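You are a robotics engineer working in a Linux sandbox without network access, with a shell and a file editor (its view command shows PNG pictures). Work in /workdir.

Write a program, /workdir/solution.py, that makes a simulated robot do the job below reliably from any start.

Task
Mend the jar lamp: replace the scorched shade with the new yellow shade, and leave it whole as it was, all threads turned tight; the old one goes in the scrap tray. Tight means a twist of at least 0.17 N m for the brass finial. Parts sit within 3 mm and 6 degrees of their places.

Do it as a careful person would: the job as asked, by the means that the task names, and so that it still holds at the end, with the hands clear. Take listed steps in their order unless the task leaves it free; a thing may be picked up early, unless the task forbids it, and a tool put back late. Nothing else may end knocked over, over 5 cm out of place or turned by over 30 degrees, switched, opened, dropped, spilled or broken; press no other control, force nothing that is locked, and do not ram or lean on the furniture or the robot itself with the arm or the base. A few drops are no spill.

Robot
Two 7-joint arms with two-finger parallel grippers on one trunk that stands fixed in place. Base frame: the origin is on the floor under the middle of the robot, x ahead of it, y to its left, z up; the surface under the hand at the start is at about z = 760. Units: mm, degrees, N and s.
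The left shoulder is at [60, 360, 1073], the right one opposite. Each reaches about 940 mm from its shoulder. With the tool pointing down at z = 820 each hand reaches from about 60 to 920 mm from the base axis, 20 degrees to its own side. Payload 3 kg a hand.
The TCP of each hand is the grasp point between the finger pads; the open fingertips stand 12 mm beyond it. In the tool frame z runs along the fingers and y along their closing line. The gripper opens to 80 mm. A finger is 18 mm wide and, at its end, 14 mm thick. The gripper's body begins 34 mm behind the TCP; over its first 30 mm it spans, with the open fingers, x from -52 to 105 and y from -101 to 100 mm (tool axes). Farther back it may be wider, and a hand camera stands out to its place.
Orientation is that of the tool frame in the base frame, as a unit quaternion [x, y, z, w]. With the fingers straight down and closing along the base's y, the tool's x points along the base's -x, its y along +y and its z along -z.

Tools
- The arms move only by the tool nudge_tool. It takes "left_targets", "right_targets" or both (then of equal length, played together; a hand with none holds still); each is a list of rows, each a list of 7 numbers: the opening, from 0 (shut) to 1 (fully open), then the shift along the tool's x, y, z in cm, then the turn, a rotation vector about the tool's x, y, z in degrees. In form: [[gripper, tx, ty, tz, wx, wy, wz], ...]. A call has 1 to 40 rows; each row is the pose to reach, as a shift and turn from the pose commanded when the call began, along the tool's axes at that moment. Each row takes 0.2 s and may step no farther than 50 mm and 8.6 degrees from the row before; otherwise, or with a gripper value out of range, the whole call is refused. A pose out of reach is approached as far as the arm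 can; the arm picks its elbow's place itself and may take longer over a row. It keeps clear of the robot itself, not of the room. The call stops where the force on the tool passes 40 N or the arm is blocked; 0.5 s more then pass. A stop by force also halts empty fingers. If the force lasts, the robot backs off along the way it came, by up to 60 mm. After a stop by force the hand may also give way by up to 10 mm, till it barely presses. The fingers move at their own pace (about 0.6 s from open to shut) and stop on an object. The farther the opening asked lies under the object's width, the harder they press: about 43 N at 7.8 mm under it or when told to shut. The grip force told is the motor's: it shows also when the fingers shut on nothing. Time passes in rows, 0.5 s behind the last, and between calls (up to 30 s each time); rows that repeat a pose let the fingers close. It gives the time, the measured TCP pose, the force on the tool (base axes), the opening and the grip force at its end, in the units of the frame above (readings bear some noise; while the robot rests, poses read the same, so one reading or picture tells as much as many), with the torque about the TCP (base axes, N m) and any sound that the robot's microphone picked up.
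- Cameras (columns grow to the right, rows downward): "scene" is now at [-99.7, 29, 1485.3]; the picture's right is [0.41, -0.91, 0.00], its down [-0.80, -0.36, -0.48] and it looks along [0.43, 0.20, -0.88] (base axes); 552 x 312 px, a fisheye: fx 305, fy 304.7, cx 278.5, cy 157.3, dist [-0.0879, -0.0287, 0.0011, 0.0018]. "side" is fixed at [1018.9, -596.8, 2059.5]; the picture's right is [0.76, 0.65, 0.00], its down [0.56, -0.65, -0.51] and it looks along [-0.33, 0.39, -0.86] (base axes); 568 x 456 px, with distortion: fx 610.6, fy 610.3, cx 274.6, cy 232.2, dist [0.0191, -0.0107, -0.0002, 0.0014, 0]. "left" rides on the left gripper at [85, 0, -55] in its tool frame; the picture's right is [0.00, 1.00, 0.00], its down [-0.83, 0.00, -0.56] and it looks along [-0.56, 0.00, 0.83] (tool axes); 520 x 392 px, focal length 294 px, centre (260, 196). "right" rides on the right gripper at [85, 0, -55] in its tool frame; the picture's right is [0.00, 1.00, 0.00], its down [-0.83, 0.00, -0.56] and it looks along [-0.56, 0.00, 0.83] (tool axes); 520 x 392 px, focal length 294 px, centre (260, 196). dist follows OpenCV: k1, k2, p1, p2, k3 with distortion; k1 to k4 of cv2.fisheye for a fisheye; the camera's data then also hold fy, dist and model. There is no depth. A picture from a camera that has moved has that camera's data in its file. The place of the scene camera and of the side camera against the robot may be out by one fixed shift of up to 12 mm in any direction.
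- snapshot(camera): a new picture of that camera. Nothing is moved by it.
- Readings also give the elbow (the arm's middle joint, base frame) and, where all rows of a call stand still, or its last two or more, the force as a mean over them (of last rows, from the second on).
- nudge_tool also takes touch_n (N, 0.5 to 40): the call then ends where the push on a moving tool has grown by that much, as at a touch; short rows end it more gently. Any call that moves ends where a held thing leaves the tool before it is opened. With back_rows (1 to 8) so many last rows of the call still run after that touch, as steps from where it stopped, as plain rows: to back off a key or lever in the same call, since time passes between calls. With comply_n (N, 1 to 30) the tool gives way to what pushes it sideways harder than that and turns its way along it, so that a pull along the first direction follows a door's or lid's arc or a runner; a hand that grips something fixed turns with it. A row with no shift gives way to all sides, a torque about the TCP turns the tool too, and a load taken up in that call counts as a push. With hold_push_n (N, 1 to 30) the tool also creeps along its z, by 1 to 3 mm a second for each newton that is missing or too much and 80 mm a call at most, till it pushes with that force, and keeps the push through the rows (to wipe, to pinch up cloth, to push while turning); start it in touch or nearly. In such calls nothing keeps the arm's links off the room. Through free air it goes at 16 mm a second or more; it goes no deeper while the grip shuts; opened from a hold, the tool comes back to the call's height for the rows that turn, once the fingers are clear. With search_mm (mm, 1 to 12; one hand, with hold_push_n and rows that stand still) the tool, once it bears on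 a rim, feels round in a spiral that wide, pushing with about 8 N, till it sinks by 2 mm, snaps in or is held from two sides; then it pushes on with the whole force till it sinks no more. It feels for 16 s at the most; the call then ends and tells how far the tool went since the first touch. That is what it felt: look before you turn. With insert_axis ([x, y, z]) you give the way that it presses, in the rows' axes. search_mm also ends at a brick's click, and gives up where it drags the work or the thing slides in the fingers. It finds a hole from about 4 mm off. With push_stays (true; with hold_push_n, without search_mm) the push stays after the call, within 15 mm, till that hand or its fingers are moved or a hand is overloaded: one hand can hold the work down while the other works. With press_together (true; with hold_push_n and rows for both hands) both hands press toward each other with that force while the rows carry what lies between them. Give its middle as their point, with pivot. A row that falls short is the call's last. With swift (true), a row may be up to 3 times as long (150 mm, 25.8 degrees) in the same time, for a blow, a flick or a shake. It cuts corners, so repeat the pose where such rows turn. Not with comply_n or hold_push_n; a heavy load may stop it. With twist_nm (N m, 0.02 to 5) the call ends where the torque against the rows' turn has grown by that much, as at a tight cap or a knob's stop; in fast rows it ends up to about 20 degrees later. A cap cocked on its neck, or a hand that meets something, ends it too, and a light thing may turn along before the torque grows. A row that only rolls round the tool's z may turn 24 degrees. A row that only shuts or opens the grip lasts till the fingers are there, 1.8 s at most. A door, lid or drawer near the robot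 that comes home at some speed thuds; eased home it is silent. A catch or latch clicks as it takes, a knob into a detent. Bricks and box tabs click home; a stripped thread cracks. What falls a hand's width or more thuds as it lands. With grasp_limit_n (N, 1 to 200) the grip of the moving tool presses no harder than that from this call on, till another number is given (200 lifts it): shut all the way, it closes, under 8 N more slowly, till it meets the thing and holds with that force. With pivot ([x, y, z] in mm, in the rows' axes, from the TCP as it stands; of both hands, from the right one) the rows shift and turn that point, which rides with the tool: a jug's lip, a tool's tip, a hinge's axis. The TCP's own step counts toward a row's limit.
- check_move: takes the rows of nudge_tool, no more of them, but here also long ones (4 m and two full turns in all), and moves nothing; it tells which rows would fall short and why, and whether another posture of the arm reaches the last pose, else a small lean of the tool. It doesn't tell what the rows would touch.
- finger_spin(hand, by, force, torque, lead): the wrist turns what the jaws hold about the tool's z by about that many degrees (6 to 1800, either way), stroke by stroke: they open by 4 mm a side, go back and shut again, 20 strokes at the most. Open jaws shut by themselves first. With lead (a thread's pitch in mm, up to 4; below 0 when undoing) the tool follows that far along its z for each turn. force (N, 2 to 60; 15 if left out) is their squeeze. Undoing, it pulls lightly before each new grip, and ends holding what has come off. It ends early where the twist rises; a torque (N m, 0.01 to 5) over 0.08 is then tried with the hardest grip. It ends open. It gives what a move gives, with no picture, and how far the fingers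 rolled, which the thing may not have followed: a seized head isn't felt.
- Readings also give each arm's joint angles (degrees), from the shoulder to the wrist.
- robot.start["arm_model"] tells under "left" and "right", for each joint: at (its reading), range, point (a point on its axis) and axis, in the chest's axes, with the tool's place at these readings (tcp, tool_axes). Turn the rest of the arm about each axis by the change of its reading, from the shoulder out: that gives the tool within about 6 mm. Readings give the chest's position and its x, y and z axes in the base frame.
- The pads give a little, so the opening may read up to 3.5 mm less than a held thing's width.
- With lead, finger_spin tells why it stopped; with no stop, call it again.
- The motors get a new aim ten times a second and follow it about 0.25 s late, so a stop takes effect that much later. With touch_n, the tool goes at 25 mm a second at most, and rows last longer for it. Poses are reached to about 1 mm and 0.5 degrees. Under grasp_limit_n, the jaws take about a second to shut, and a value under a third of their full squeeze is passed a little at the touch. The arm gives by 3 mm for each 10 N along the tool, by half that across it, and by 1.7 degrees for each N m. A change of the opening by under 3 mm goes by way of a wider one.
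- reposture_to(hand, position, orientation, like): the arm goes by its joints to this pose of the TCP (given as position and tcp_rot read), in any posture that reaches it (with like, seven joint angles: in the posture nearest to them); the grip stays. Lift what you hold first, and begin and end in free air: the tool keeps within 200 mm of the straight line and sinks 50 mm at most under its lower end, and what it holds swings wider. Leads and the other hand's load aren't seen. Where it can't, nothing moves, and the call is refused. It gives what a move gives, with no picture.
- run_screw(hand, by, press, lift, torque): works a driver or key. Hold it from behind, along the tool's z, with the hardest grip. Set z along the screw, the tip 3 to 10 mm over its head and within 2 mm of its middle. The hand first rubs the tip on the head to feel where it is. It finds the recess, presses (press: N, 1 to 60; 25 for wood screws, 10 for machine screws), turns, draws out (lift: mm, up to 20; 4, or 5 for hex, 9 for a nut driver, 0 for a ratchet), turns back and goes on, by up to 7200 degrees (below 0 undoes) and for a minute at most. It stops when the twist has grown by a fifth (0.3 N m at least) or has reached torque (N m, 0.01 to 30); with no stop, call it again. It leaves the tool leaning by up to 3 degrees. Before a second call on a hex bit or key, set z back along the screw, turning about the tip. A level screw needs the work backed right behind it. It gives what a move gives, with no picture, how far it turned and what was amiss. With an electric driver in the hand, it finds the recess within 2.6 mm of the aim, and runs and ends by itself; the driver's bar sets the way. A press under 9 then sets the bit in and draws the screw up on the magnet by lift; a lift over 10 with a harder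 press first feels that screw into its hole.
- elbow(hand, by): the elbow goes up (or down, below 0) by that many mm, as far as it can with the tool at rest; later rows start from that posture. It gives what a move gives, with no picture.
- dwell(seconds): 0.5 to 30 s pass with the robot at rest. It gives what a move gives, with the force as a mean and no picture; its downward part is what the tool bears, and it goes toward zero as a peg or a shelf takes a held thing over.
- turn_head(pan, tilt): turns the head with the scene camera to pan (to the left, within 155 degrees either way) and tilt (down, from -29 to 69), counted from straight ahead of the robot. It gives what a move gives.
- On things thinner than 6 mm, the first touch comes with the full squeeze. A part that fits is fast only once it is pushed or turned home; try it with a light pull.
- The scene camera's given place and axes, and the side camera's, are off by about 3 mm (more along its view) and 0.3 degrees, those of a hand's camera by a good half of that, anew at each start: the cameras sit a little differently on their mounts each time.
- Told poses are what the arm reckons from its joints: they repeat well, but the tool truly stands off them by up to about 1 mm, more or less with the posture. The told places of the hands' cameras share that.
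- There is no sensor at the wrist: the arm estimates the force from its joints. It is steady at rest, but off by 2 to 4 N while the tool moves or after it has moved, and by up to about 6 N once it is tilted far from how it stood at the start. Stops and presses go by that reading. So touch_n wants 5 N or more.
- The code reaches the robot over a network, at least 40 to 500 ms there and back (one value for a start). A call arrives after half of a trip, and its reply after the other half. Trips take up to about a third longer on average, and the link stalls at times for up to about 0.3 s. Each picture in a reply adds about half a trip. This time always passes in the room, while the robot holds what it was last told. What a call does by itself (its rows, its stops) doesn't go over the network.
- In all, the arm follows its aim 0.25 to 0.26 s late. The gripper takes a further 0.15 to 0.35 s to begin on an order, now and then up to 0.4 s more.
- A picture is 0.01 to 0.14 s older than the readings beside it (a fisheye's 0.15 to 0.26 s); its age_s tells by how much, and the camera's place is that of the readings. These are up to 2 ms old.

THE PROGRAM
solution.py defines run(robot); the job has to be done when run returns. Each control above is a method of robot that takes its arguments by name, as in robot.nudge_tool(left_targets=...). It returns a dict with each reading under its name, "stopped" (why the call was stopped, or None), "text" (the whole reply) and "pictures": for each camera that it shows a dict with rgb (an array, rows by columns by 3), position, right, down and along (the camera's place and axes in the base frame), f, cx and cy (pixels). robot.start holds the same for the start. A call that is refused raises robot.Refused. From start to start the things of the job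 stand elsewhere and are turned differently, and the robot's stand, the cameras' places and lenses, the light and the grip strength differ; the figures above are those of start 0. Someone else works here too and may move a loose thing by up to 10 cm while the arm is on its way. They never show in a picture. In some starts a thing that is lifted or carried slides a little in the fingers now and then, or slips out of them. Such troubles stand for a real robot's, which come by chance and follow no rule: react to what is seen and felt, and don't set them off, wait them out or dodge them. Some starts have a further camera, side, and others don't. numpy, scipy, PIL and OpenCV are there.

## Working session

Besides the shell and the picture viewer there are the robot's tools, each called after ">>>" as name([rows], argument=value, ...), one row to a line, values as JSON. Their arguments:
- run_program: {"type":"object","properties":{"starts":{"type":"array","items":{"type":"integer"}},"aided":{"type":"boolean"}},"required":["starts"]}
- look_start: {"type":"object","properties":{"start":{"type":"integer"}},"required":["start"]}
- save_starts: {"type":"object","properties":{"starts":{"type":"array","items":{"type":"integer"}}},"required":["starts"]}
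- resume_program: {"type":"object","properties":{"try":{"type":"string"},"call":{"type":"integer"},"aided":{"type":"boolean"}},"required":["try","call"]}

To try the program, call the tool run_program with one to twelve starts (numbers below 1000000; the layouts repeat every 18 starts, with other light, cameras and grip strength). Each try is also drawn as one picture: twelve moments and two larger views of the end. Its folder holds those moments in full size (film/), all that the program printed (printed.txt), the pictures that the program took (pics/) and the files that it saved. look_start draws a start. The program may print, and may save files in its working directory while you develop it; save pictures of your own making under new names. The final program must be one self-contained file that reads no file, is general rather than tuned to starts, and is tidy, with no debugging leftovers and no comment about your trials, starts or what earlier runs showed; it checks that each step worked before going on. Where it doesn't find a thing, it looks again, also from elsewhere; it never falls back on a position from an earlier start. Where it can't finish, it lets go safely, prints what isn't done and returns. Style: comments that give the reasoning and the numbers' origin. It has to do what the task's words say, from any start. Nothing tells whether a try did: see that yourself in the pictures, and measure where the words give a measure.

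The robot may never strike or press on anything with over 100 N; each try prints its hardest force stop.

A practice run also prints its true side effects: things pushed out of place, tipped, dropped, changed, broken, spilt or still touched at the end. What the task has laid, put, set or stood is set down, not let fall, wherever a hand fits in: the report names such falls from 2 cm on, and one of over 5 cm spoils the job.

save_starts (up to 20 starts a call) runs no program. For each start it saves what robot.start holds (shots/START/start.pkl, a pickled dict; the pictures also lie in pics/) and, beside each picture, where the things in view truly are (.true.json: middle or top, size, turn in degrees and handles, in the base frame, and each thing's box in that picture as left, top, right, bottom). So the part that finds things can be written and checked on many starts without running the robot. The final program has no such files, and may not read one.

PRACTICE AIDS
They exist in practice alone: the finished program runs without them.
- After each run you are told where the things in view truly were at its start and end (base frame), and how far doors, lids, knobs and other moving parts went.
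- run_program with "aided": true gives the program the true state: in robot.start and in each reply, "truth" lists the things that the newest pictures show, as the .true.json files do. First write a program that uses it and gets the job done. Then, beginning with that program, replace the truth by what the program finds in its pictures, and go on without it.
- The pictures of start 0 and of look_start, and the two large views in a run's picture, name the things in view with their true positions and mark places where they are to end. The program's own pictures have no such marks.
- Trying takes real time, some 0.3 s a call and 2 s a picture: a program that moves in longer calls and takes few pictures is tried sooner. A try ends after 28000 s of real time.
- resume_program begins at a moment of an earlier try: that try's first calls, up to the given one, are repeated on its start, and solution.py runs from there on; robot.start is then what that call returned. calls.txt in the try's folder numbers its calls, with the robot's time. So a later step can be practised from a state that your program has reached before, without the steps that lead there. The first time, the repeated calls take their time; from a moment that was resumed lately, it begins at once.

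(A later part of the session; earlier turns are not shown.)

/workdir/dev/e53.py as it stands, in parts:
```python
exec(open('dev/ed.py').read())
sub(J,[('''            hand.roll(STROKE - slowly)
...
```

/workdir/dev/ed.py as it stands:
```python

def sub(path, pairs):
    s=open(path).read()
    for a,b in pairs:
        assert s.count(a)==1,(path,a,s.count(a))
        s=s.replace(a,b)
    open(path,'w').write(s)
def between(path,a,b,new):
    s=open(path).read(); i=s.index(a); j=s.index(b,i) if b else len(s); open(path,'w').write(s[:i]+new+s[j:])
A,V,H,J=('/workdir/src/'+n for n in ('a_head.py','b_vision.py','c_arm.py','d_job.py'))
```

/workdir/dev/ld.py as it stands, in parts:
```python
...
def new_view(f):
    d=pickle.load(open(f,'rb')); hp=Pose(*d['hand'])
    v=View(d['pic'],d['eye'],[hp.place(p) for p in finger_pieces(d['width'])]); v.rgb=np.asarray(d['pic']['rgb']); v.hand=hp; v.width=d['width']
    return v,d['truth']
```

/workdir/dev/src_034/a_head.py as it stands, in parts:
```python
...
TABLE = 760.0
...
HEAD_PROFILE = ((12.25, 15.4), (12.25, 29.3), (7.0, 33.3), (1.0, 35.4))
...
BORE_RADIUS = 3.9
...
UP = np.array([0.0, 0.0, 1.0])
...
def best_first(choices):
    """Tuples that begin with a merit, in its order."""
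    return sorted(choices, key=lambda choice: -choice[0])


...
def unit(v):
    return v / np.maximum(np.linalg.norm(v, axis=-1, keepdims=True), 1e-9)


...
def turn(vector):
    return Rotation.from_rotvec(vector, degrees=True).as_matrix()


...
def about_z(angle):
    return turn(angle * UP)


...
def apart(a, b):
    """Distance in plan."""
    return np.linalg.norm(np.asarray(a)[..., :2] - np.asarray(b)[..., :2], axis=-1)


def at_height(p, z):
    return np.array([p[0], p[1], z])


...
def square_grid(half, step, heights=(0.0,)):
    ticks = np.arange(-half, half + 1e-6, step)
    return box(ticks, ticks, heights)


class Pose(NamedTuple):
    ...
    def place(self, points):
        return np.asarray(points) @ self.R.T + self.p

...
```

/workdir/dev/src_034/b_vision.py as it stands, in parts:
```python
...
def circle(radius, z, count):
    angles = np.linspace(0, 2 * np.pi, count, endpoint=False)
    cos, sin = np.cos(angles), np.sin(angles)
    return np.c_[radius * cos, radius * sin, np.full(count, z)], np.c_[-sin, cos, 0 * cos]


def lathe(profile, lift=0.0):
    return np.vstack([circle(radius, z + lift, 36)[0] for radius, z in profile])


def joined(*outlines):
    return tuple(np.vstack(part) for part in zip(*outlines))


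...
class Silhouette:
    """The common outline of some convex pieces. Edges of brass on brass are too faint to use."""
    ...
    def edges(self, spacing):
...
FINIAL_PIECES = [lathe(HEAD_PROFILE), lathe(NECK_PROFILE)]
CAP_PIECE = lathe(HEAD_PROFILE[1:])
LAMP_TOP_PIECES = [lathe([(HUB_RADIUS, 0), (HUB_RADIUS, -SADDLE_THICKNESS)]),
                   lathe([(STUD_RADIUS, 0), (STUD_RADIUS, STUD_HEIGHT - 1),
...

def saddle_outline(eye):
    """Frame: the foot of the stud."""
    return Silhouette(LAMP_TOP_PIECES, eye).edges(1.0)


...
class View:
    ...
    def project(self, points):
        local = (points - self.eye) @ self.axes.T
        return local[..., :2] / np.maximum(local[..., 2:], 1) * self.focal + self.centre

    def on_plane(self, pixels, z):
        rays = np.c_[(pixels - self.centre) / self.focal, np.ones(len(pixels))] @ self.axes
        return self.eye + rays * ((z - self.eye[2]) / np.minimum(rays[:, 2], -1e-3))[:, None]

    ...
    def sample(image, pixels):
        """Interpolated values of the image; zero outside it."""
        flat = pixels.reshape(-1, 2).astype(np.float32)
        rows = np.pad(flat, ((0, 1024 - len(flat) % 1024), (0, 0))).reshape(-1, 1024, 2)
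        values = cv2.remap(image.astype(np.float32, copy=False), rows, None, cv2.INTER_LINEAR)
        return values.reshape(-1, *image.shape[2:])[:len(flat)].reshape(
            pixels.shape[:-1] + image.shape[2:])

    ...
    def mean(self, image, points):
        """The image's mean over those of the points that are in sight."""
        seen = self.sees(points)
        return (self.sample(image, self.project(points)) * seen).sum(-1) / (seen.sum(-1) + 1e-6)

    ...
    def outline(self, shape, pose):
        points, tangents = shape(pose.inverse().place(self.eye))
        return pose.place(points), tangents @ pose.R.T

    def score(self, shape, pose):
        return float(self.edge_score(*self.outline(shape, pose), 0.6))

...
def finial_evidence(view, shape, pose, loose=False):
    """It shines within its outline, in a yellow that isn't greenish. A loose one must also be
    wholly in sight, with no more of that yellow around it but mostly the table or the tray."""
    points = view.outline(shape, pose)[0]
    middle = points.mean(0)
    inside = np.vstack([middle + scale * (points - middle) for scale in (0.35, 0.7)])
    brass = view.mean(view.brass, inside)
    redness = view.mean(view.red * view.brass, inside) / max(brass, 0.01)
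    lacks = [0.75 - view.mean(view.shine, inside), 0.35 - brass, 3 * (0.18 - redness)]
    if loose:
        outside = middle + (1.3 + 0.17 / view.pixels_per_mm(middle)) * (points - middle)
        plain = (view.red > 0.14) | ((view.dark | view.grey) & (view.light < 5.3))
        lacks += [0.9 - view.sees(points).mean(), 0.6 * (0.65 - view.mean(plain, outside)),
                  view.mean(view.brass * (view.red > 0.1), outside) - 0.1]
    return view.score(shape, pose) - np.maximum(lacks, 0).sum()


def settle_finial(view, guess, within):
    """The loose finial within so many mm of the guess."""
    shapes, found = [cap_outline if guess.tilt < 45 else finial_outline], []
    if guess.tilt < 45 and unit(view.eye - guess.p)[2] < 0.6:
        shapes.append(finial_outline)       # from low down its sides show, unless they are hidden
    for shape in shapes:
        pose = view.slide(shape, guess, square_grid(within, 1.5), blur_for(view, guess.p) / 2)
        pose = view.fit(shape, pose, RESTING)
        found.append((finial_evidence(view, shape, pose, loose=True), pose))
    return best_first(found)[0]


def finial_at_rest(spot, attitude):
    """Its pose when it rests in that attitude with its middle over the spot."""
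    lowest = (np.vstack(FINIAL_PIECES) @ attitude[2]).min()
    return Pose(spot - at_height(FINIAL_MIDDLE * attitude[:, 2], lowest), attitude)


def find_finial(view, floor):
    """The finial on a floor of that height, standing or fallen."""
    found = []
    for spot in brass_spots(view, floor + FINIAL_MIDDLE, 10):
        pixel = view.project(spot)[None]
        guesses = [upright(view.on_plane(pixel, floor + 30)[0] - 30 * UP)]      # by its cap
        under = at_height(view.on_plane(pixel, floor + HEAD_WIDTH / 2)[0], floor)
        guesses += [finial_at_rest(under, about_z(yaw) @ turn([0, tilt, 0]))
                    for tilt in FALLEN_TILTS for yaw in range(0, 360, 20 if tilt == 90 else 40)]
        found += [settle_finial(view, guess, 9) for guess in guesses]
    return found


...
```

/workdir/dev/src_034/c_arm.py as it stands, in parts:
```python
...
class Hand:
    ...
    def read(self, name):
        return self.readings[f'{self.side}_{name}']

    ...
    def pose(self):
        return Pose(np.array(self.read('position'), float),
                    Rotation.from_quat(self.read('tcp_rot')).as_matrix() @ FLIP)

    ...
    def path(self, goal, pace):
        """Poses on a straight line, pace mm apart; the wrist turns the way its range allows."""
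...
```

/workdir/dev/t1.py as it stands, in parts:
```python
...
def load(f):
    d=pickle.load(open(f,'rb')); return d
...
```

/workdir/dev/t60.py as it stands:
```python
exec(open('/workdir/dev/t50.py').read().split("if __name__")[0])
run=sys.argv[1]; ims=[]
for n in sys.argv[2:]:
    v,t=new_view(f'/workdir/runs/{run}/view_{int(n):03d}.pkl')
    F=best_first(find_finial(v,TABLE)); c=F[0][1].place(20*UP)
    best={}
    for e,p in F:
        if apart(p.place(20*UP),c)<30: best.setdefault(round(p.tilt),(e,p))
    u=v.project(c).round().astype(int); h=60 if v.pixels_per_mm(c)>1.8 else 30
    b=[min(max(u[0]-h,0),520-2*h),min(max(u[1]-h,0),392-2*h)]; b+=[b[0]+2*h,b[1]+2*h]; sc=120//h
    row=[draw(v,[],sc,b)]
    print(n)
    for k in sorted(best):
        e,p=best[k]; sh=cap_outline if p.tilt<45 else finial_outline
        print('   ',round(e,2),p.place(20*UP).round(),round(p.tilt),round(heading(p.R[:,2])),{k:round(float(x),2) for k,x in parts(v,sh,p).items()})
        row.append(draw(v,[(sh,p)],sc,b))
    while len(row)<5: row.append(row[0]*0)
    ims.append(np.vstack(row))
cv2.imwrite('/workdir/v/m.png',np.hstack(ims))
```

```bash
cd /workdir && python3 - <<'E'
exec(open('dev/ed.py').read())
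sub(V,[('''CAP_PIECE = lathe(HEAD_PROFILE[1:])
''','''CAP_PIECE, SHOULDER_PIECE = lathe(HEAD_PROFILE[1:]), lathe(HEAD_PROFILE[:1])
'''),
('''def saddle_outline(eye):''','''def neck_outline(eye):
    """The same, if it stands on its head."""
    return joined(Silhouette([SHOULDER_PIECE, FINIAL_PIECES[1]], eye).edges(1.0),
                  circle(BORE_RADIUS, 0, 24))


def saddle_outline(eye):'''),
('''    shapes, found = [cap_outline if guess.tilt < 45 else finial_outline], []
    if guess.tilt < 45 and unit(view.eye - guess.p)[2] < 0.6:
        shapes.append(finial_outline)       # from low down its sides show, unless they are hidden
''','''    shapes, found = [], []
    if not 10 < guess.tilt < 170:
        shapes.append(cap_outline if guess.tilt < 90 else neck_outline)
    if not shapes or unit(view.eye - guess.p)[2] < 0.6:
        shapes.append(finial_outline)       # from low down its sides show, unless they are hidden
'''),
('''        guesses += [finial_at_rest(under, about_z(yaw) @ turn([0, tilt, 0]))
                    for tilt in FALLEN_TILTS for yaw in range(0, 360, 20 if tilt == 90 else 40)]
''','''        guesses += [finial_at_rest(under, about_z(yaw) @ turn([0, tilt, 0]))
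                    for tilt in FALLEN_TILTS for yaw in range(0, 360, 20 if tilt == 90 else 40)]
        guesses.append(finial_at_rest(at_height(view.on_plane(pixel, floor + 25)[0], floor), turn([0, 180, 0])))
'''),
])
E
sed -i 's/sh=cap_outline if p.tilt<45 else finial_outline/sh=cap_outline if p.tilt<45 else neck_outline if p.tilt>170 else finial_outline/; s/while len(row)<5/while len(row)<6/' dev/t60.py
python3 dev/t60.py 034_start426 39 41 42 43 46 48 49 52 | cut -c1-150
```

```text
39
    0.45 [ 741. -229.  780.] 0 37 {'score': 0.57, 'shine': 0.69, 'brass': 0.66, 'red': 0.36, 'sees': 1.0, 'obr': 0.17, 'plain': 0.98}
    0.44 [ 730. -217.  772.] 90 -40 {'score': 0.44, 'shine': 0.77, 'brass': 0.73, 'red': 0.37, 'sees': 1.0, 'obr': 0.03, 'plain': 1.0}
    0.42 [ 730. -217.  775.] 143 122 {'score': 0.47, 'shine': 0.76, 'brass': 0.71, 'red': 0.36, 'sees': 1.0, 'obr': 0.16, 'plain': 1.0}
    0.51 [ 729. -215.  775.] 161 128 {'score': 0.51, 'shine': 0.84, 'brass': 0.76, 'red': 0.35, 'sees': 1.0, 'obr': 0.07, 'plain': 1.0}
    0.68 [ 735. -223.  775.] 180 -174 {'score': 0.77, 'shine': 0.87, 'brass': 0.8, 'red': 0.36, 'sees': 1.0, 'obr': 0.18, 'plain': 1.0}
41
    0.9 [ 734. -224.  780.] 0 -108 {'score': 0.9, 'shine': 0.85, 'brass': 0.81, 'red': 0.31, 'sees': 1.0, 'obr': 0.0, 'plain': 1.0}
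    0.53 [ 737. -217.  772.] 90 -120 {'score': 0.53, 'shine': 0.84, 'brass': 0.84, 'red': 0.31, 'sees': 1.0, 'obr': 0.0, 'plain': 1.0}
    0.7 [ 735. -221.  775.] 143 76 {'score': 0.7, 'shine': 0.86, 'brass': 0.83, 'red': 0.32, 'sees': 1.0, 'obr': 0.09, 'plain': 1.0}
    0.79 [ 736. -220.  775.] 161 110 {'score': 0.81, 'shine': 0.85, 'brass': 0.79, 'red': 0.31, 'sees': 1.0, 'obr': 0.12, 'plain': 0.99}
    0.68 [ 735. -222.  775.] 180 -58 {'score': 0.82, 'shine': 0.81, 'brass': 0.78, 'red': 0.32, 'sees': 1.0, 'obr': 0.24, 'plain': 1.0}
42
    0.73 [ 730. -221.  780.] 0 -136 {'score': 0.73, 'shine': 0.76, 'brass': 0.76, 'red': 0.39, 'sees': 1.0, 'obr': 0.05, 'plain': 1.0}
    0.61 [ 741. -221.  772.] 90 -159 {'score': 0.62, 'shine': 0.75, 'brass': 0.74, 'red': 0.35, 'sees': 1.0, 'obr': 0.0, 'plain': 1.0}
    0.75 [ 738. -221.  775.] 143 -31 {'score': 0.75, 'shine': 0.84, 'brass': 0.83, 'red': 0.41, 'sees': 1.0, 'obr': 0.1, 'plain': 1.0}
    0.72 [ 738. -221.  775.] 161 32 {'score': 0.75, 'shine': 0.85, 'brass': 0.83, 'red': 0.38, 'sees': 1.0, 'obr': 0.13, 'plain': 0.99}
    0.59 [ 734. -220.  775.] 180 114 {'score': 0.73, 'shine': 0.88, 'brass': 0.88, 'red': 0.38, 'sees': 1.0, 'obr': 0.24, 'plain': 1.0}
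43
    0.38 [ 729. -210.  780.] 0 147 {'score': 0.42, 'shine': 0.92, 'brass': 0.92, 'red': 0.38, 'sees': 1.0, 'obr': 0.13, 'plain': 0.78}
    0.57 [ 736. -223.  772.] 90 123 {'score': 0.57, 'shine': 0.75, 'brass': 0.75, 'red': 0.39, 'sees': 1.0, 'obr': 0.07, 'plain': 0.79}
    0.6 [ 734. -221.  775.] 143 121 {'score': 0.6, 'shine': 0.8, 'brass': 0.72, 'red': 0.39, 'sees': 1.0, 'obr': 0.12, 'plain': 0.77}
    0.62 [ 734. -220.  775.] 161 122 {'score': 0.62, 'shine': 0.8, 'brass': 0.72, 'red': 0.38, 'sees': 1.0, 'obr': 0.06, 'plain': 0.74}
    0.77 [ 734. -220.  775.] 180 84 {'score': 0.73, 'shine': 0.88, 'brass': 0.63, 'red': 0.32, 'sees': 1.0, 'obr': 0.14, 'plain': 0.64}
46
    0.34 [ 734. -213.  780.] 0 -105 {'score': 0.44, 'shine': 0.64, 'brass': 0.56, 'red': 0.45, 'sees': 1.0, 'obr': 0.09, 'plain': 0.9}
    0.35 [ 735. -222.  772.] 90 101 {'score': 0.53, 'shine': 0.57, 'brass': 0.52, 'red': 0.46, 'sees': 1.0, 'obr': 0.0, 'plain': 0.94}
    0.31 [ 734. -221.  775.] 143 119 {'score': 0.5, 'shine': 0.56, 'brass': 0.48, 'red': 0.46, 'sees': 1.0, 'obr': 0.03, 'plain': 0.97}
    0.39 [ 734. -230.  775.] 161 -91 {'score': 0.49, 'shine': 0.66, 'brass': 0.36, 'red': 0.48, 'sees': 1.0, 'obr': 0.03, 'plain': 0.96}
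    0.84 [ 735. -220.  775.] 180 -75 {'score': 0.88, 'shine': 0.71, 'brass': 0.4, 'red': 0.45, 'sees': 1.0, 'obr': 0.02, 'plain': 0.91}
48
    0.7 [ 770. -214.  780.] 0 -40 {'score': 0.7, 'shine': 0.92, 'brass': 0.89, 'red': 0.38, 'sees': 1.0, 'obr': 0.01, 'plain': 1.0}
    0.52 [ 762. -208.  772.] 90 -58 {'score': 0.52, 'shine': 0.77, 'brass': 0.75, 'red': 0.35, 'sees': 1.0, 'obr': 0.0, 'plain': 1.0}
    0.7 [ 764. -210.  775.] 143 123 {'score': 0.7, 'shine': 0.82, 'brass': 0.77, 'red': 0.38, 'sees': 1.0, 'obr': 0.1, 'plain': 0.98}
    0.66 [ 764. -210.  775.] 161 171 {'score': 0.73, 'shine': 0.89, 'brass': 0.87, 'red': 0.36, 'sees': 1.0, 'obr': 0.17, 'plain': 1.0}
    0.6 [ 766. -211.  775.] 180 42 {'score': 0.72, 'shine': 0.83, 'brass': 0.81, 'red': 0.36, 'sees': 1.0, 'obr': 0.22, 'plain': 1.0}
49
    0.16 [ 768. -221.  780.] 0 92 {'score': 0.31, 'shine': 0.79, 'brass': 0.79, 'red': 0.39, 'sees': 1.0, 'obr': 0.25, 'plain': 0.97}
    0.42 [ 764. -209.  772.] 90 -61 {'score': 0.48, 'shine': 0.7, 'brass': 0.67, 'red': 0.4, 'sees': 1.0, 'obr': 0.06, 'plain': 1.0}
    0.35 [ 762. -204.  775.] 143 -77 {'score': 0.35, 'shine': 0.8, 'brass': 0.78, 'red': 0.38, 'sees': 1.0, 'obr': 0.05, 'plain': 1.0}
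    0.43 [ 765. -211.  775.] 161 -77 {'score': 0.43, 'shine': 0.82, 'brass': 0.79, 'red': 0.39, 'sees': 1.0, 'obr': 0.0, 'plain': 1.0}
    0.6 [ 766. -213.  775.] 180 -140 {'score': 0.73, 'shine': 0.88, 'brass': 0.86, 'red': 0.38, 'sees': 1.0, 'obr': 0.22, 'plain': 1.0}
52
    0.11 [ 768. -222.  780.] 0 -117 {'score': 0.25, 'shine': 0.77, 'brass': 0.76, 'red': 0.39, 'sees': 1.0, 'obr': 0.25, 'plain': 0.98}
    0.43 [ 764. -209.  772.] 90 -62 {'score': 0.45, 'shine': 0.73, 'brass': 0.67, 'red': 0.4, 'sees': 1.0, 'obr': 0.06, 'plain': 1.0}
    0.47 [ 766. -213.  775.] 143 -73 {'score': 0.48, 'shine': 0.74, 'brass': 0.69, 'red': 0.4, 'sees': 1.0, 'obr': 0.02, 'plain': 1.0}
    0.49 [ 766. -214.  775.] 161 -76 {'score': 0.52, 'shine': 0.72, 'brass': 0.66, 'red': 0.4, 'sees': 1.0, 'obr': 0.02, 'plain': 1.0}
    0.57 [ 766. -213.  775.] 180 7 {'score': 0.7, 'shine': 0.88, 'brass': 0.85, 'red': 0.38, 'sees': 1.0, 'obr': 0.23, 'plain': 1.0}
```

```bash
cd /workdir && cat > dev/t61.py <<'E'
"""all attitudes' evidence at the logged best finial place, in every find_finial / settle_finial view"""
exec(open('/workdir/dev/ld.py').read())
import re
from multiprocessing import Pool
def cases(first):
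    for d in sorted(glob.glob('/workdir/runs/0*')):
        if int(os.path.basename(d)[:3])<first or not os.path.exists(d+'/log.txt'): continue
        L=open(d+'/log.txt').read()
        for n,fn,e,x,y,t in re.findall(r'view (\d+)\n(?:.*TRUTH.*\n)*.*(find|settle)_finial ([-\d.]+) \(([-\d.]+),([-\d.]+),[-\d.]+\) yaw \S+ tilt (\S+)',L):
            if float(e)>0.38: yield f'{d}/view_{int(n):03d}.pkl',fn,float(e),float(x),float(y),float(t)
def one(c):
    f,fn,e0,x,y,t0=c
    try: v,t=new_view(f)
    except Exception as e: return None
    global brass_spots
    all_=brass_spots
    brass_spots=lambda *a,**k: [s for s in all_(*a,**k) if apart(s,[x,y])<45][:2]
    F=best_first(find_finial(v,TABLE)); brass_spots=all_
    best={}
    for e,p in F:
        if apart(p.place(20*UP),[x,y])<45 and round(p.tilt) not in best:
            bore=v.score(lambda eye: circle(BORE_RADIUS,0,24),p)
            ring=v.mean(v.light,p.place(circle(6,0,16)[0])); hole=np.min(v.sample(v.light,v.project(p.place(square_grid(2,2)))))
            best[round(p.tilt)]=(e,tuple(p),bore,float(ring-hole))
    T=t.get('brass finial')
    return c,(T and T.get('tilt')),best
if __name__=='__main__':
    C=list(cases(int(sys.argv[1]))); print(len(C),flush=True)
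    R=[r for r in Pool(2).map(one,C,chunksize=4) if r]
    pickle.dump(R,open('/workdir/dev/t61.pkl','wb')); print(len(R))
E
python3 - <<'E'
exec(open('dev/ed.py').read())
sub(V,[('''    points = view.outline(shape, pose)[0]
    middle = points.mean(0)
    inside''','''    points = view.outline(shape, pose)[0]
    points = points[abs(np.linalg.norm(points - pose.p, axis=1) - BORE_RADIUS) > 0.01]
    middle = points.mean(0)
    inside''')])
E
time python3 dev/t61.py 23
```

```text
517
517
real	3m37.536s
user	7m1.828s
sys	0m5.583s
```

```bash
cd /workdir && cat > dev/t62.py <<'E'
import pickle,numpy as np
R=pickle.load(open('/workdir/dev/t61.pkl','rb'))
rows=[]
for (f,fn,e0,x,y,t0),tt,best in R:
    if not best: continue
    w=max(best,key=lambda k:best[k][0])
    if 180 in best and (best[180][0]>best[w][0]-0.12 or '426' in f):
        print(f[14:-4],fn,'was',e0,t0,'true',tt,'win',w,{k:round(b[0],2) for k,b in sorted(best.items())},'bore',round(best[180][2],2),round(best[180][3],2))
import collections
print(collections.Counter((fn,round(t0),max(b,key=lambda k:b[k][0])) for (f,fn,e0,x,y,t0),tt,b in R if b))
B=np.array([b[180][2:] for (f,*_),tt,b in R if 180 in b and '426' not in f]); print(np.percentile(B,[50,90,97,100],axis=0))
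E
python3 dev/t62.py
```

```text
025_start206/view_047 find was 0.45 0.0 true 91 win 0 {0: np.float64(0.4), 90: np.float64(0.39), 143: np.float64(0.36), 161: np.float64(0.31), 180: np.float64(0.32)} bore 0.29 0.17
025_start206/view_048 find was 0.46 90.0 true 91 win 90 {0: np.float64(0.32), 90: np.float64(0.44), 143: np.float64(0.39), 161: np.float64(0.26), 180: np.float64(0.36)} bore 0.49 -0.39
028_start310/view_050 settle was 0.7 90.0 true None win 180 {90: np.float64(0.21), 143: np.float64(-0.07), 161: np.float64(-0.05), 180: np.float64(0.27)} bore 0.61 0.11
028_start311/view_043 settle was 0.66 90.0 true None win 180 {90: np.float64(0.11), 143: np.float64(-0.1), 161: np.float64(0.03), 180: np.float64(0.47)} bore 0.43 0.2
028_start316/view_062 find was 0.49 0.0 true None win 0 {0: np.float64(0.56), 90: np.float64(0.39), 143: np.float64(0.53), 161: np.float64(0.46), 180: np.float64(0.46)} bore 0.24 -0.1
028_start316/view_075 find was 0.44 90.0 true None win 143 {90: np.float64(0.44), 143: np.float64(0.48), 161: np.float64(0.41), 180: np.float64(0.38)} bore 0.16 0.4
028_start316/view_086 find was 0.51 0.0 true None win 0 {0: np.float64(0.54), 90: np.float64(0.4), 143: np.float64(0.53), 161: np.float64(0.51), 180: np.float64(0.42)} bore 0.21 -0.18
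028_start316/view_087 find was 0.46 90.0 true None win 143 {90: np.float64(0.45), 143: np.float64(0.49), 161: np.float64(0.42), 180: np.float64(0.43)} bore 0.17 0.47
028_start316/view_088 find was 0.43 90.0 true None win 90 {0: np.float64(0.36), 90: np.float64(0.44), 143: np.float64(0.42), 161: np.float64(0.36), 180: np.float64(0.37)} bore 0.31 0.17
028_start316/view_099 find was 0.49 0.0 true None win 0 {0: np.float64(0.5), 90: np.float64(0.47), 143: np.float64(0.49), 161: np.float64(0.44), 180: np.float64(0.39)} bore 0.11 0.38
029_start306/view_019 settle was 0.57 0.0 true 0 win 143 {0: np.float64(0.08), 90: np.float64(0.27), 143: np.float64(0.33), 161: np.float64(0.3), 180: np.float64(0.3)} bore 0.4 0.35
029_start307/view_020 settle was 0.53 0.0 true 0 win 180 {0: np.float64(0.19), 90: np.float64(0.21), 143: np.float64(0.32), 161: np.float64(0.31), 180: np.float64(0.33)} bore 0.39 0.27
029_start309/view_019 settle was 0.56 0.0 true 0 win 161 {0: np.float64(0.27), 90: np.float64(0.33), 143: np.float64(0.32), 161: np.float64(0.35), 180: np.float64(0.27)} bore 0.52 0.35
029_start313/view_019 settle was 0.65 0.0 true 0 win 180 {90: np.float64(0.24), 143: np.float64(0.31), 161: np.float64(0.28), 180: np.float64(0.38)} bore 0.44 -0.14
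029_start314/view_019 settle was 0.61 0.0 true 0 win 180 {0: np.float64(0.25), 90: np.float64(0.31), 143: np.float64(0.22), 161: np.float64(0.22), 180: np.float64(0.35)} bore 0.42 0.38
029_start316/view_019 settle was 0.44 0.0 true 0 win 90 {0: np.float64(0.24), 90: np.float64(0.4), 143: np.float64(0.3), 161: np.float64(0.31), 180: np.float64(0.33)} bore 0.3 0.39
030_start306/view_044 settle was 0.69 90.0 true 91 win 90 {90: np.float64(0.21), 143: np.float64(-0.19), 161: np.float64(-0.02), 180: np.float64(0.18)} bore 0.72 0.33
030_start308/view_044 settle was 0.75 90.0 true 91 win 90 {90: np.float64(0.43), 143: np.float64(0.18), 161: np.float64(-0.03), 180: np.float64(0.41)} bore 0.11 0.23
030_start309/view_043 settle was 0.6 143.0 true 145 win 180 {0: np.float64(-0.48), 90: np.float64(0.21), 143: np.float64(0.34), 161: np.float64(0.38), 180: np.float64(0.45)} bore 0.23 0.54
030_start311/view_044 settle was 0.75 90.0 true 91 win 180 {90: np.float64(0.33), 143: np.float64(0.04), 161: np.float64(0.1), 180: np.float64(0.38)} bore 0.75 0.47
030_start317/view_048 settle was 0.73 90.0 true 91 win 180 {90: np.float64(0.29), 143: np.float64(0.03), 161: np.float64(0.04), 180: np.float64(0.3)} bore 0.26 0.07
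031_start309/view_047 settle was 0.67 90.0 true 91 win 90 {90: np.float64(0.26), 143: np.float64(-0.02), 161: np.float64(-0.0), 180: np.float64(0.17)} bore 0.19 0.02
031_start318/view_042 settle was 0.78 90.0 true 91 win 180 {90: np.float64(-0.17), 143: np.float64(-0.48), 161: np.float64(-0.47), 180: np.float64(0.43)} bore 0.37 0.24
031_start322/view_047 find was 0.4 90.0 true 91 win 90 {0: np.float64(0.37), 90: np.float64(0.44), 143: np.float64(0.32), 161: np.float64(0.34), 180: np.float64(0.33)} bore 0.33 0.07
031_start322/view_089 find was 0.63 0.0 true 91 win 0 {0: np.float64(0.63), 90: np.float64(0.48), 143: np.float64(0.54), 161: np.float64(0.53), 180: np.float64(0.51)} bore 0.27 -0.11
031_start322/view_112 find was 0.63 0.0 true 91 win 161 {0: np.float64(0.57), 90: np.float64(0.59), 143: np.float64(0.59), 161: np.float64(0.59), 180: np.float64(0.56)} bore 0.27 -0.15
032_start401/view_042 find was 0.49 143.0 true None win 143 {0: np.float64(0.29), 90: np.float64(0.41), 143: np.float64(0.45), 161: np.float64(0.25), 180: np.float64(0.34)} bore 0.25 0.09
033_start412/view_043 settle was 0.72 90.0 true None win 180 {90: np.float64(0.25), 143: np.float64(0.02), 161: np.float64(0.01), 180: np.float64(0.29)} bore 0.21 0.09
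033_start414/view_027 settle was 0.75 90.0 true None win 180 {0: np.float64(0.06), 90: np.float64(-0.32), 143: np.float64(-0.1), 161: np.float64(-0.18), 180: np.float64(0.3)} bore 0.14 -0.01
034_start426/view_038 find was 0.77 0.0 true None win 0 {0: np.float64(0.77), 90: np.float64(0.44), 143: np.float64(0.63), 161: np.float64(0.62), 180: np.float64(0.5)} bore 0.08 0.24
034_start426/view_041 find was 0.9 0.0 true None win 0 {0: np.float64(0.9), 90: np.float64(0.53), 143: np.float64(0.7), 161: np.float64(0.81), 180: np.float64(0.82)} bore 0.76 1.54
034_start426/view_042 find was 0.75 143.0 true None win 143 {0: np.float64(0.73), 90: np.float64(0.61), 143: np.float64(0.75), 161: np.float64(0.75), 180: np.float64(0.73)} bore 0.62 1.79
034_start426/view_045 find was 0.73 161.0 true None win 180 {0: np.float64(0.71), 90: np.float64(0.66), 143: np.float64(0.66), 161: np.float64(0.74), 180: np.float64(0.82)} bore 0.82 2.24
034_start426/view_046 settle was 0.4 161.0 true None win 180 {0: np.float64(0.34), 90: np.float64(0.35), 143: np.float64(0.31), 161: np.float64(0.38), 180: np.float64(0.83)} bore 0.88 1.87
034_start426/view_048 find was 0.7 0.0 true None win 161 {0: np.float64(0.7), 90: np.float64(0.52), 143: np.float64(0.71), 161: np.float64(0.73), 180: np.float64(0.72)} bore 0.54 1.58
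034_start426/view_051 find was 0.67 0.0 true None win 180 {0: np.float64(0.67), 90: np.float64(0.49), 143: np.float64(0.69), 161: np.float64(0.7), 180: np.float64(0.71)} bore 0.57 1.57
034_start426/view_054 find was 0.67 0.0 true None win 180 {0: np.float64(0.67), 90: np.float64(0.51), 143: np.float64(0.71), 161: np.float64(0.7), 180: np.float64(0.73)} bore 0.6 1.66
034_start426/view_057 find was 0.67 0.0 true None win 0 {0: np.float64(0.67), 90: np.float64(0.47), 143: np.float64(0.64), 161: np.float64(0.65), 180: np.float64(0.66)} bore 0.5 1.75
034_start426/view_060 find was 0.62 0.0 true None win 180 {0: np.float64(0.62), 90: np.float64(0.45), 143: np.float64(0.65), 161: np.float64(0.62), 180: np.float64(0.65)} bore 0.46 1.55
034_start426/view_063 find was 0.7 0.0 true None win 180 {0: np.float64(0.7), 90: np.float64(0.5), 143: np.float64(0.69), 161: np.float64(0.71), 180: np.float64(0.76)} bore 0.66 1.82
Counter({('find', 0, 0): 186, ('settle', 0, 0): 126, ('find', 90, 90): 108, ('settle', 90, 90): 41, ('find', 143, 143): 9, ('settle', 90, 180): 7, ('find', 0, 143): 7, ('find', 0, 161): 7, ('find', 0, 90): 6, ('find', 90, 143): 4, ('find', 0, 180): 4, ('settle', 0, 180): 3, ('find', 90, 0): 1, ('settle', 0, 143): 1, ('settle', 0, 161): 1, ('settle', 0, 90): 1, ('settle', 143, 143): 1, ('settle', 143, 180): 1, ('settle', 143, 161): 1, ('find', 161, 180): 1, ('settle', 161, 180): 1})
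[[0.19634932 0.12944476]
 [0.33179496 0.37304596]
 [0.43499802 0.53404897]
 [0.92538898 1.45474287]]
```

```bash
cd /workdir && python3 - <<'E'
import pickle,numpy as np
R=pickle.load(open('/workdir/dev/t61.pkl','rb'))
for (f,fn,e0,x,y,t0),tt,best in R:
    if not best: continue
    w=max(best,key=lambda k:best[k][0])
    if fn=='find' and w!=round(t0) or (180 in best and best[180][3]>0.6 and '426' not in f):
        print(f[14:-4],fn,'was',e0,t0,'true',tt,'win',w,{k:(round(float(b[0]),2),round(b[3],1)) for k,b in sorted(best.items())})
M=[b[0][0]-max(v[0] for k,v in b.items() if k) for (f,fn,e0,x,y,t0),tt,b in R if fn=='find' and t0==0 and e0>0.6 and 0 in b and len(b)>1 and '426' not in f and tt in (0,None)]
print(len(M),np.percentile(M,[0,1,3,10,50]).round(2))
E
```

```text
023_start17/view_052 settle was 0.73 90.0 true 91 win 90 {0: (0.16, 0.1), 90: (0.72, 0.3), 143: (0.33, 0.6), 161: (0.32, 0.5), 180: (0.39, 0.6)}
025_start206/view_041 find was 0.53 90.0 true 91 win 0 {0: (0.5, 0.4), 90: (0.47, 0.7), 143: (0.43, -0.0), 161: (0.45, 0.0), 180: (0.23, 0.1)}
025_start206/view_043 find was 0.46 90.0 true 91 win 143 {0: (0.3, 0.2), 90: (0.4, 0.4), 143: (0.42, 0.1), 161: (0.37, -0.0), 180: (0.26, 0.1)}
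025_start206/view_083 settle was 0.78 0.0 true 0 win 0 {0: (0.78, 0.1), 90: (0.42, 0.2), 143: (0.39, -0.0), 161: (0.3, 0.3), 180: (0.34, 0.6)}
028_start313/view_037 find was 0.66 0.0 true None win 143 {0: (0.57, 0.8), 90: (0.54, 0.2), 143: (0.78, 1.7), 161: (0.52, -0.5), 180: (0.42, 0.7)}
028_start316/view_063 find was 0.4 0.0 true None win 143 {0: (0.41, 0.0), 90: (0.41, 0.1), 143: (0.45, 0.6), 161: (0.37, -0.1), 180: (0.31, 0.3)}
028_start316/view_075 find was 0.44 90.0 true None win 143 {90: (0.44, 0.0), 143: (0.48, -0.1), 161: (0.41, -0.0), 180: (0.38, 0.4)}
028_start316/view_087 find was 0.46 90.0 true None win 143 {90: (0.45, 0.1), 143: (0.49, -0.0), 161: (0.42, 0.0), 180: (0.43, 0.5)}
029_start310/view_030 find was 0.55 0.0 true 91 win 143 {0: (0.49, 0.6), 90: (0.45, 0.7), 143: (0.52, 0.1), 161: (0.44, 1.0), 180: (0.33, 0.2)}
029_start310/view_035 find was 0.49 0.0 true 91 win 143 {0: (0.5, 0.3), 90: (0.41, 0.3), 143: (0.53, 0.4), 161: (0.44, -0.1), 180: (0.38, -0.1)}
029_start310/view_045 find was 0.6 0.0 true 91 win 161 {0: (0.57, -0.1), 90: (0.48, 0.4), 143: (0.63, -0.1), 161: (0.63, 1.4), 180: (0.26, 1.4)}
029_start310/view_046 find was 0.62 143.0 true 91 win 143 {0: (0.09, 0.6), 90: (0.36, 0.3), 143: (0.61, 0.1), 161: (0.42, -0.1), 180: (0.05, 1.5)}
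030_start307/view_049 find was 0.52 0.0 true 91 win 90 {0: (0.5, 0.3), 90: (0.51, 1.2), 143: (0.42, 0.1), 161: (0.46, 0.0), 180: (0.33, 0.3)}
030_start308/view_019 find was 0.53 90.0 true 91 win 90 {0: (0.31, 0.0), 90: (0.53, 0.5), 143: (0.37, -0.1), 161: (0.35, -0.1), 180: (0.2, 0.9)}
030_start308/view_020 find was 0.52 90.0 true 91 win 90 {0: (0.31, 0.0), 90: (0.52, 0.5), 143: (0.39, -0.0), 161: (0.35, -0.1), 180: (0.22, 1.0)}
031_start311/view_050 settle was 0.8 0.0 true 0 win 0 {0: (0.81, 0.4), 90: (0.42, 0.1), 143: (0.44, 0.1), 161: (0.4, 0.1), 180: (0.31, 1.0)}
031_start322/view_050 find was 0.66 0.0 true 91 win 161 {0: (0.66, 0.1), 90: (0.47, 0.2), 143: (0.59, 0.7), 161: (0.66, 0.6), 180: (0.54, -0.0)}
031_start322/view_052 find was 0.42 90.0 true 91 win 143 {0: (0.29, 0.0), 90: (0.48, 0.1), 143: (0.48, 0.1), 161: (0.44, 0.5), 180: (0.27, 0.2)}
031_start322/view_064 find was 0.61 0.0 true 91 win 161 {0: (0.61, 0.0), 90: (0.47, 0.3), 143: (0.56, 0.4), 161: (0.64, 0.4), 180: (0.5, 0.1)}
031_start322/view_079 find was 0.65 0.0 true 91 win 143 {0: (0.56, 0.3), 90: (0.52, 0.9), 143: (0.57, 0.3), 161: (0.55, -0.2), 180: (0.34, -0.2)}
031_start322/view_081 find was 0.5 0.0 true 91 win 161 {0: (0.45, 0.6), 90: (0.35, 0.7), 143: (0.43, 0.0), 161: (0.55, 1.4), 180: (0.4, 0.0)}
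031_start322/view_082 find was 0.66 0.0 true 91 win 161 {0: (0.66, 0.1), 90: (0.46, 0.2), 143: (0.57, 0.5), 161: (0.69, 0.4), 180: (0.53, -0.1)}
031_start322/view_083 find was 0.43 0.0 true 91 win 90 {0: (-0.14, 0.1), 90: (0.35, 0.2), 143: (0.31, 0.0), 161: (0.23, 0.6), 180: (-0.17, 0.0)}
031_start322/view_085 find was 0.45 0.0 true 91 win 90 {0: (0.43, 0.3), 90: (0.64, 0.2), 143: (0.39, 0.2), 161: (0.41, 0.3), 180: (0.37, 0.1)}
031_start322/view_088 find was 0.55 0.0 true 91 win 143 {0: (0.46, 0.9), 90: (0.47, 0.9), 143: (0.54, 0.0), 161: (0.49, -0.1), 180: (0.34, -0.1)}
031_start322/view_092 find was 0.44 0.0 true 91 win 90 {0: (0.42, 0.4), 90: (0.59, 0.2), 143: (0.48, 0.3), 161: (0.48, 0.3), 180: (0.23, 0.2)}
031_start322/view_095 find was 0.63 0.0 true 91 win 143 {0: (0.55, 0.0), 90: (0.51, 0.9), 143: (0.56, 0.0), 161: (0.53, -0.2), 180: (0.35, -0.0)}
031_start322/view_112 find was 0.63 0.0 true 91 win 161 {0: (0.57, 0.7), 90: (0.59, 1.0), 143: (0.59, 0.1), 161: (0.59, 1.0), 180: (0.56, -0.1)}
031_start322/view_127 find was 0.59 0.0 true 91 win 90 {0: (0.49, 0.2), 90: (0.67, 0.3), 143: (0.55, 0.2), 161: (0.52, 0.4), 180: (0.39, 0.2)}
031_start322/view_129 find was 0.55 0.0 true 91 win 90 {0: (0.55, 0.4), 90: (0.67, 0.2), 143: (0.54, 0.0), 161: (0.5, 0.4), 180: (0.43, 0.1)}
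033_start419/view_039 settle was 0.85 0.0 true None win 0 {0: (0.86, 0.1), 90: (0.43, 0.1), 143: (0.5, 0.3), 161: (0.38, 1.0), 180: (0.33, 1.1)}
034_start426/view_045 find was 0.73 161.0 true None win 180 {0: (0.71, 0.6), 90: (0.66, 0.2), 143: (0.66, 0.5), 161: (0.74, 0.9), 180: (0.82, 2.2)}
034_start426/view_048 find was 0.7 0.0 true None win 161 {0: (0.7, -0.1), 90: (0.52, 0.0), 143: (0.71, 0.5), 161: (0.73, 1.1), 180: (0.72, 1.6)}
034_start426/view_051 find was 0.67 0.0 true None win 180 {0: (0.67, 0.2), 90: (0.49, 0.0), 143: (0.69, 0.6), 161: (0.7, 1.2), 180: (0.71, 1.6)}
034_start426/view_054 find was 0.67 0.0 true None win 180 {0: (0.67, 0.2), 90: (0.51, 0.1), 143: (0.71, 0.6), 161: (0.7, 1.3), 180: (0.73, 1.7)}
034_start426/view_060 find was 0.62 0.0 true None win 180 {0: (0.62, 0.5), 90: (0.45, -0.0), 143: (0.65, 0.7), 161: (0.62, 0.3), 180: (0.65, 1.6)}
034_start426/view_063 find was 0.7 0.0 true None win 180 {0: (0.7, 0.2), 90: (0.5, 0.0), 143: (0.69, 0.5), 161: (0.71, 1.2), 180: (0.76, 1.8)}
034_start429/view_040 settle was 0.77 0.0 true None win 0 {0: (0.77, 0.3), 90: (0.41, 0.1), 143: (0.42, 0.0), 161: (0.42, -0.3), 180: (0.29, 0.7)}
145 [-0.21  0.01  0.03  0.07  0.13]
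```

```bash
cd /workdir && grep -h "TRUTH brass finial" runs/*/log.txt | python3 -c "
import sys,re,collections
c=collections.Counter()
for l in sys.stdin:
    m=re.search(r'\(\[([-\d.]+), ([-\d.]+), ([-\d.]+)\], (\S+), (\S+)\)',l)
    if m and float(m.group(3))<790: c[(m.group(5),round(float(m.group(3))))]+=1
print(sorted(c.items(),key=lambda k:-k[1])[:40])
"; grep -n "143\|161" src/*.py; grep -c "" runs/034_start426/calls.txt; grep -n "#29[0-9]\b" runs/034_start426/log.txt | head -3
```

```text
[(('0', 778), 211), (('0', 777), 148), (('91', 772), 65), (('91', 773), 54), (('1', 778), 27), (('86', 772), 9), (('2', 778), 8), (('85', 772), 4), (('145', 777), 4), (('95', 773), 3), (('52', 777), 3), (('6', 778), 3), (('88', 772), 3), (('8', 778), 2), (('7', 778), 2), (('9', 778), 2), (('10', 779), 2), (('9', 779), 2), (('3', 778), 2), (('0', 785), 2), (('0', 786), 2), (('53', 777), 2), (('42', 778), 2), (('50', 777), 2), (('92', 772), 2), (('15', 779), 2), (('32', 779), 1), (('90', 773), 1), (('96', 783), 1), (('85', 773), 1), (('176', 778), 1), (('0', 783), 1), (('0', 784), 1), (('64', 775), 1), (('82', 772), 1), (('75', 773), 1), (('90', 772), 1), (('122', 777), 1), (('11', 779), 1), (('12', 779), 1)]
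src/a_head.py:35:FALLEN_TILTS = (90.0, 143.0, 161.0)         # it also rests on a flat, or on a facet of its dome
373
473:[ 445.2] #290 r 2 rows (0.0,-0.1,0.1,0.4,0.2,-0.1,0.3) {'touch_n': 6.0} -> (764.0,-203.9,774.8) yaw 101.9 tilt 0.2 F (-1.5,0.0,1.9) Tz 0.09 w 23.8 36.1 j7 -71.1 ["stopped in row 2 (right hand): the force on the tool changed by as much as was asked; the commanded pose now lies on the row's line, as far along as the tool got"]
475:[ 446.4] #291 r 1 rows (0.5,0.0,0.0,0.0,0.0,0.0,0.0)  -> (764.0,-203.9,774.8) yaw 101.9 tilt 0.2 F (-1.4,-0.2,0.9) Tz 0.1 w 39.8 0.1 j7 -71.1 
476:[ 447.8] #292 r 4 rows (0.5,0.0,0.0,-4.5,-0.0,0.0,-0.0)  -> (763.8,-203.7,819.8) yaw 101.9 tilt 0.2 F (0.1,-1.4,0.6) Tz 0.12 w 39.8 0.0 j7 -71.7 
```

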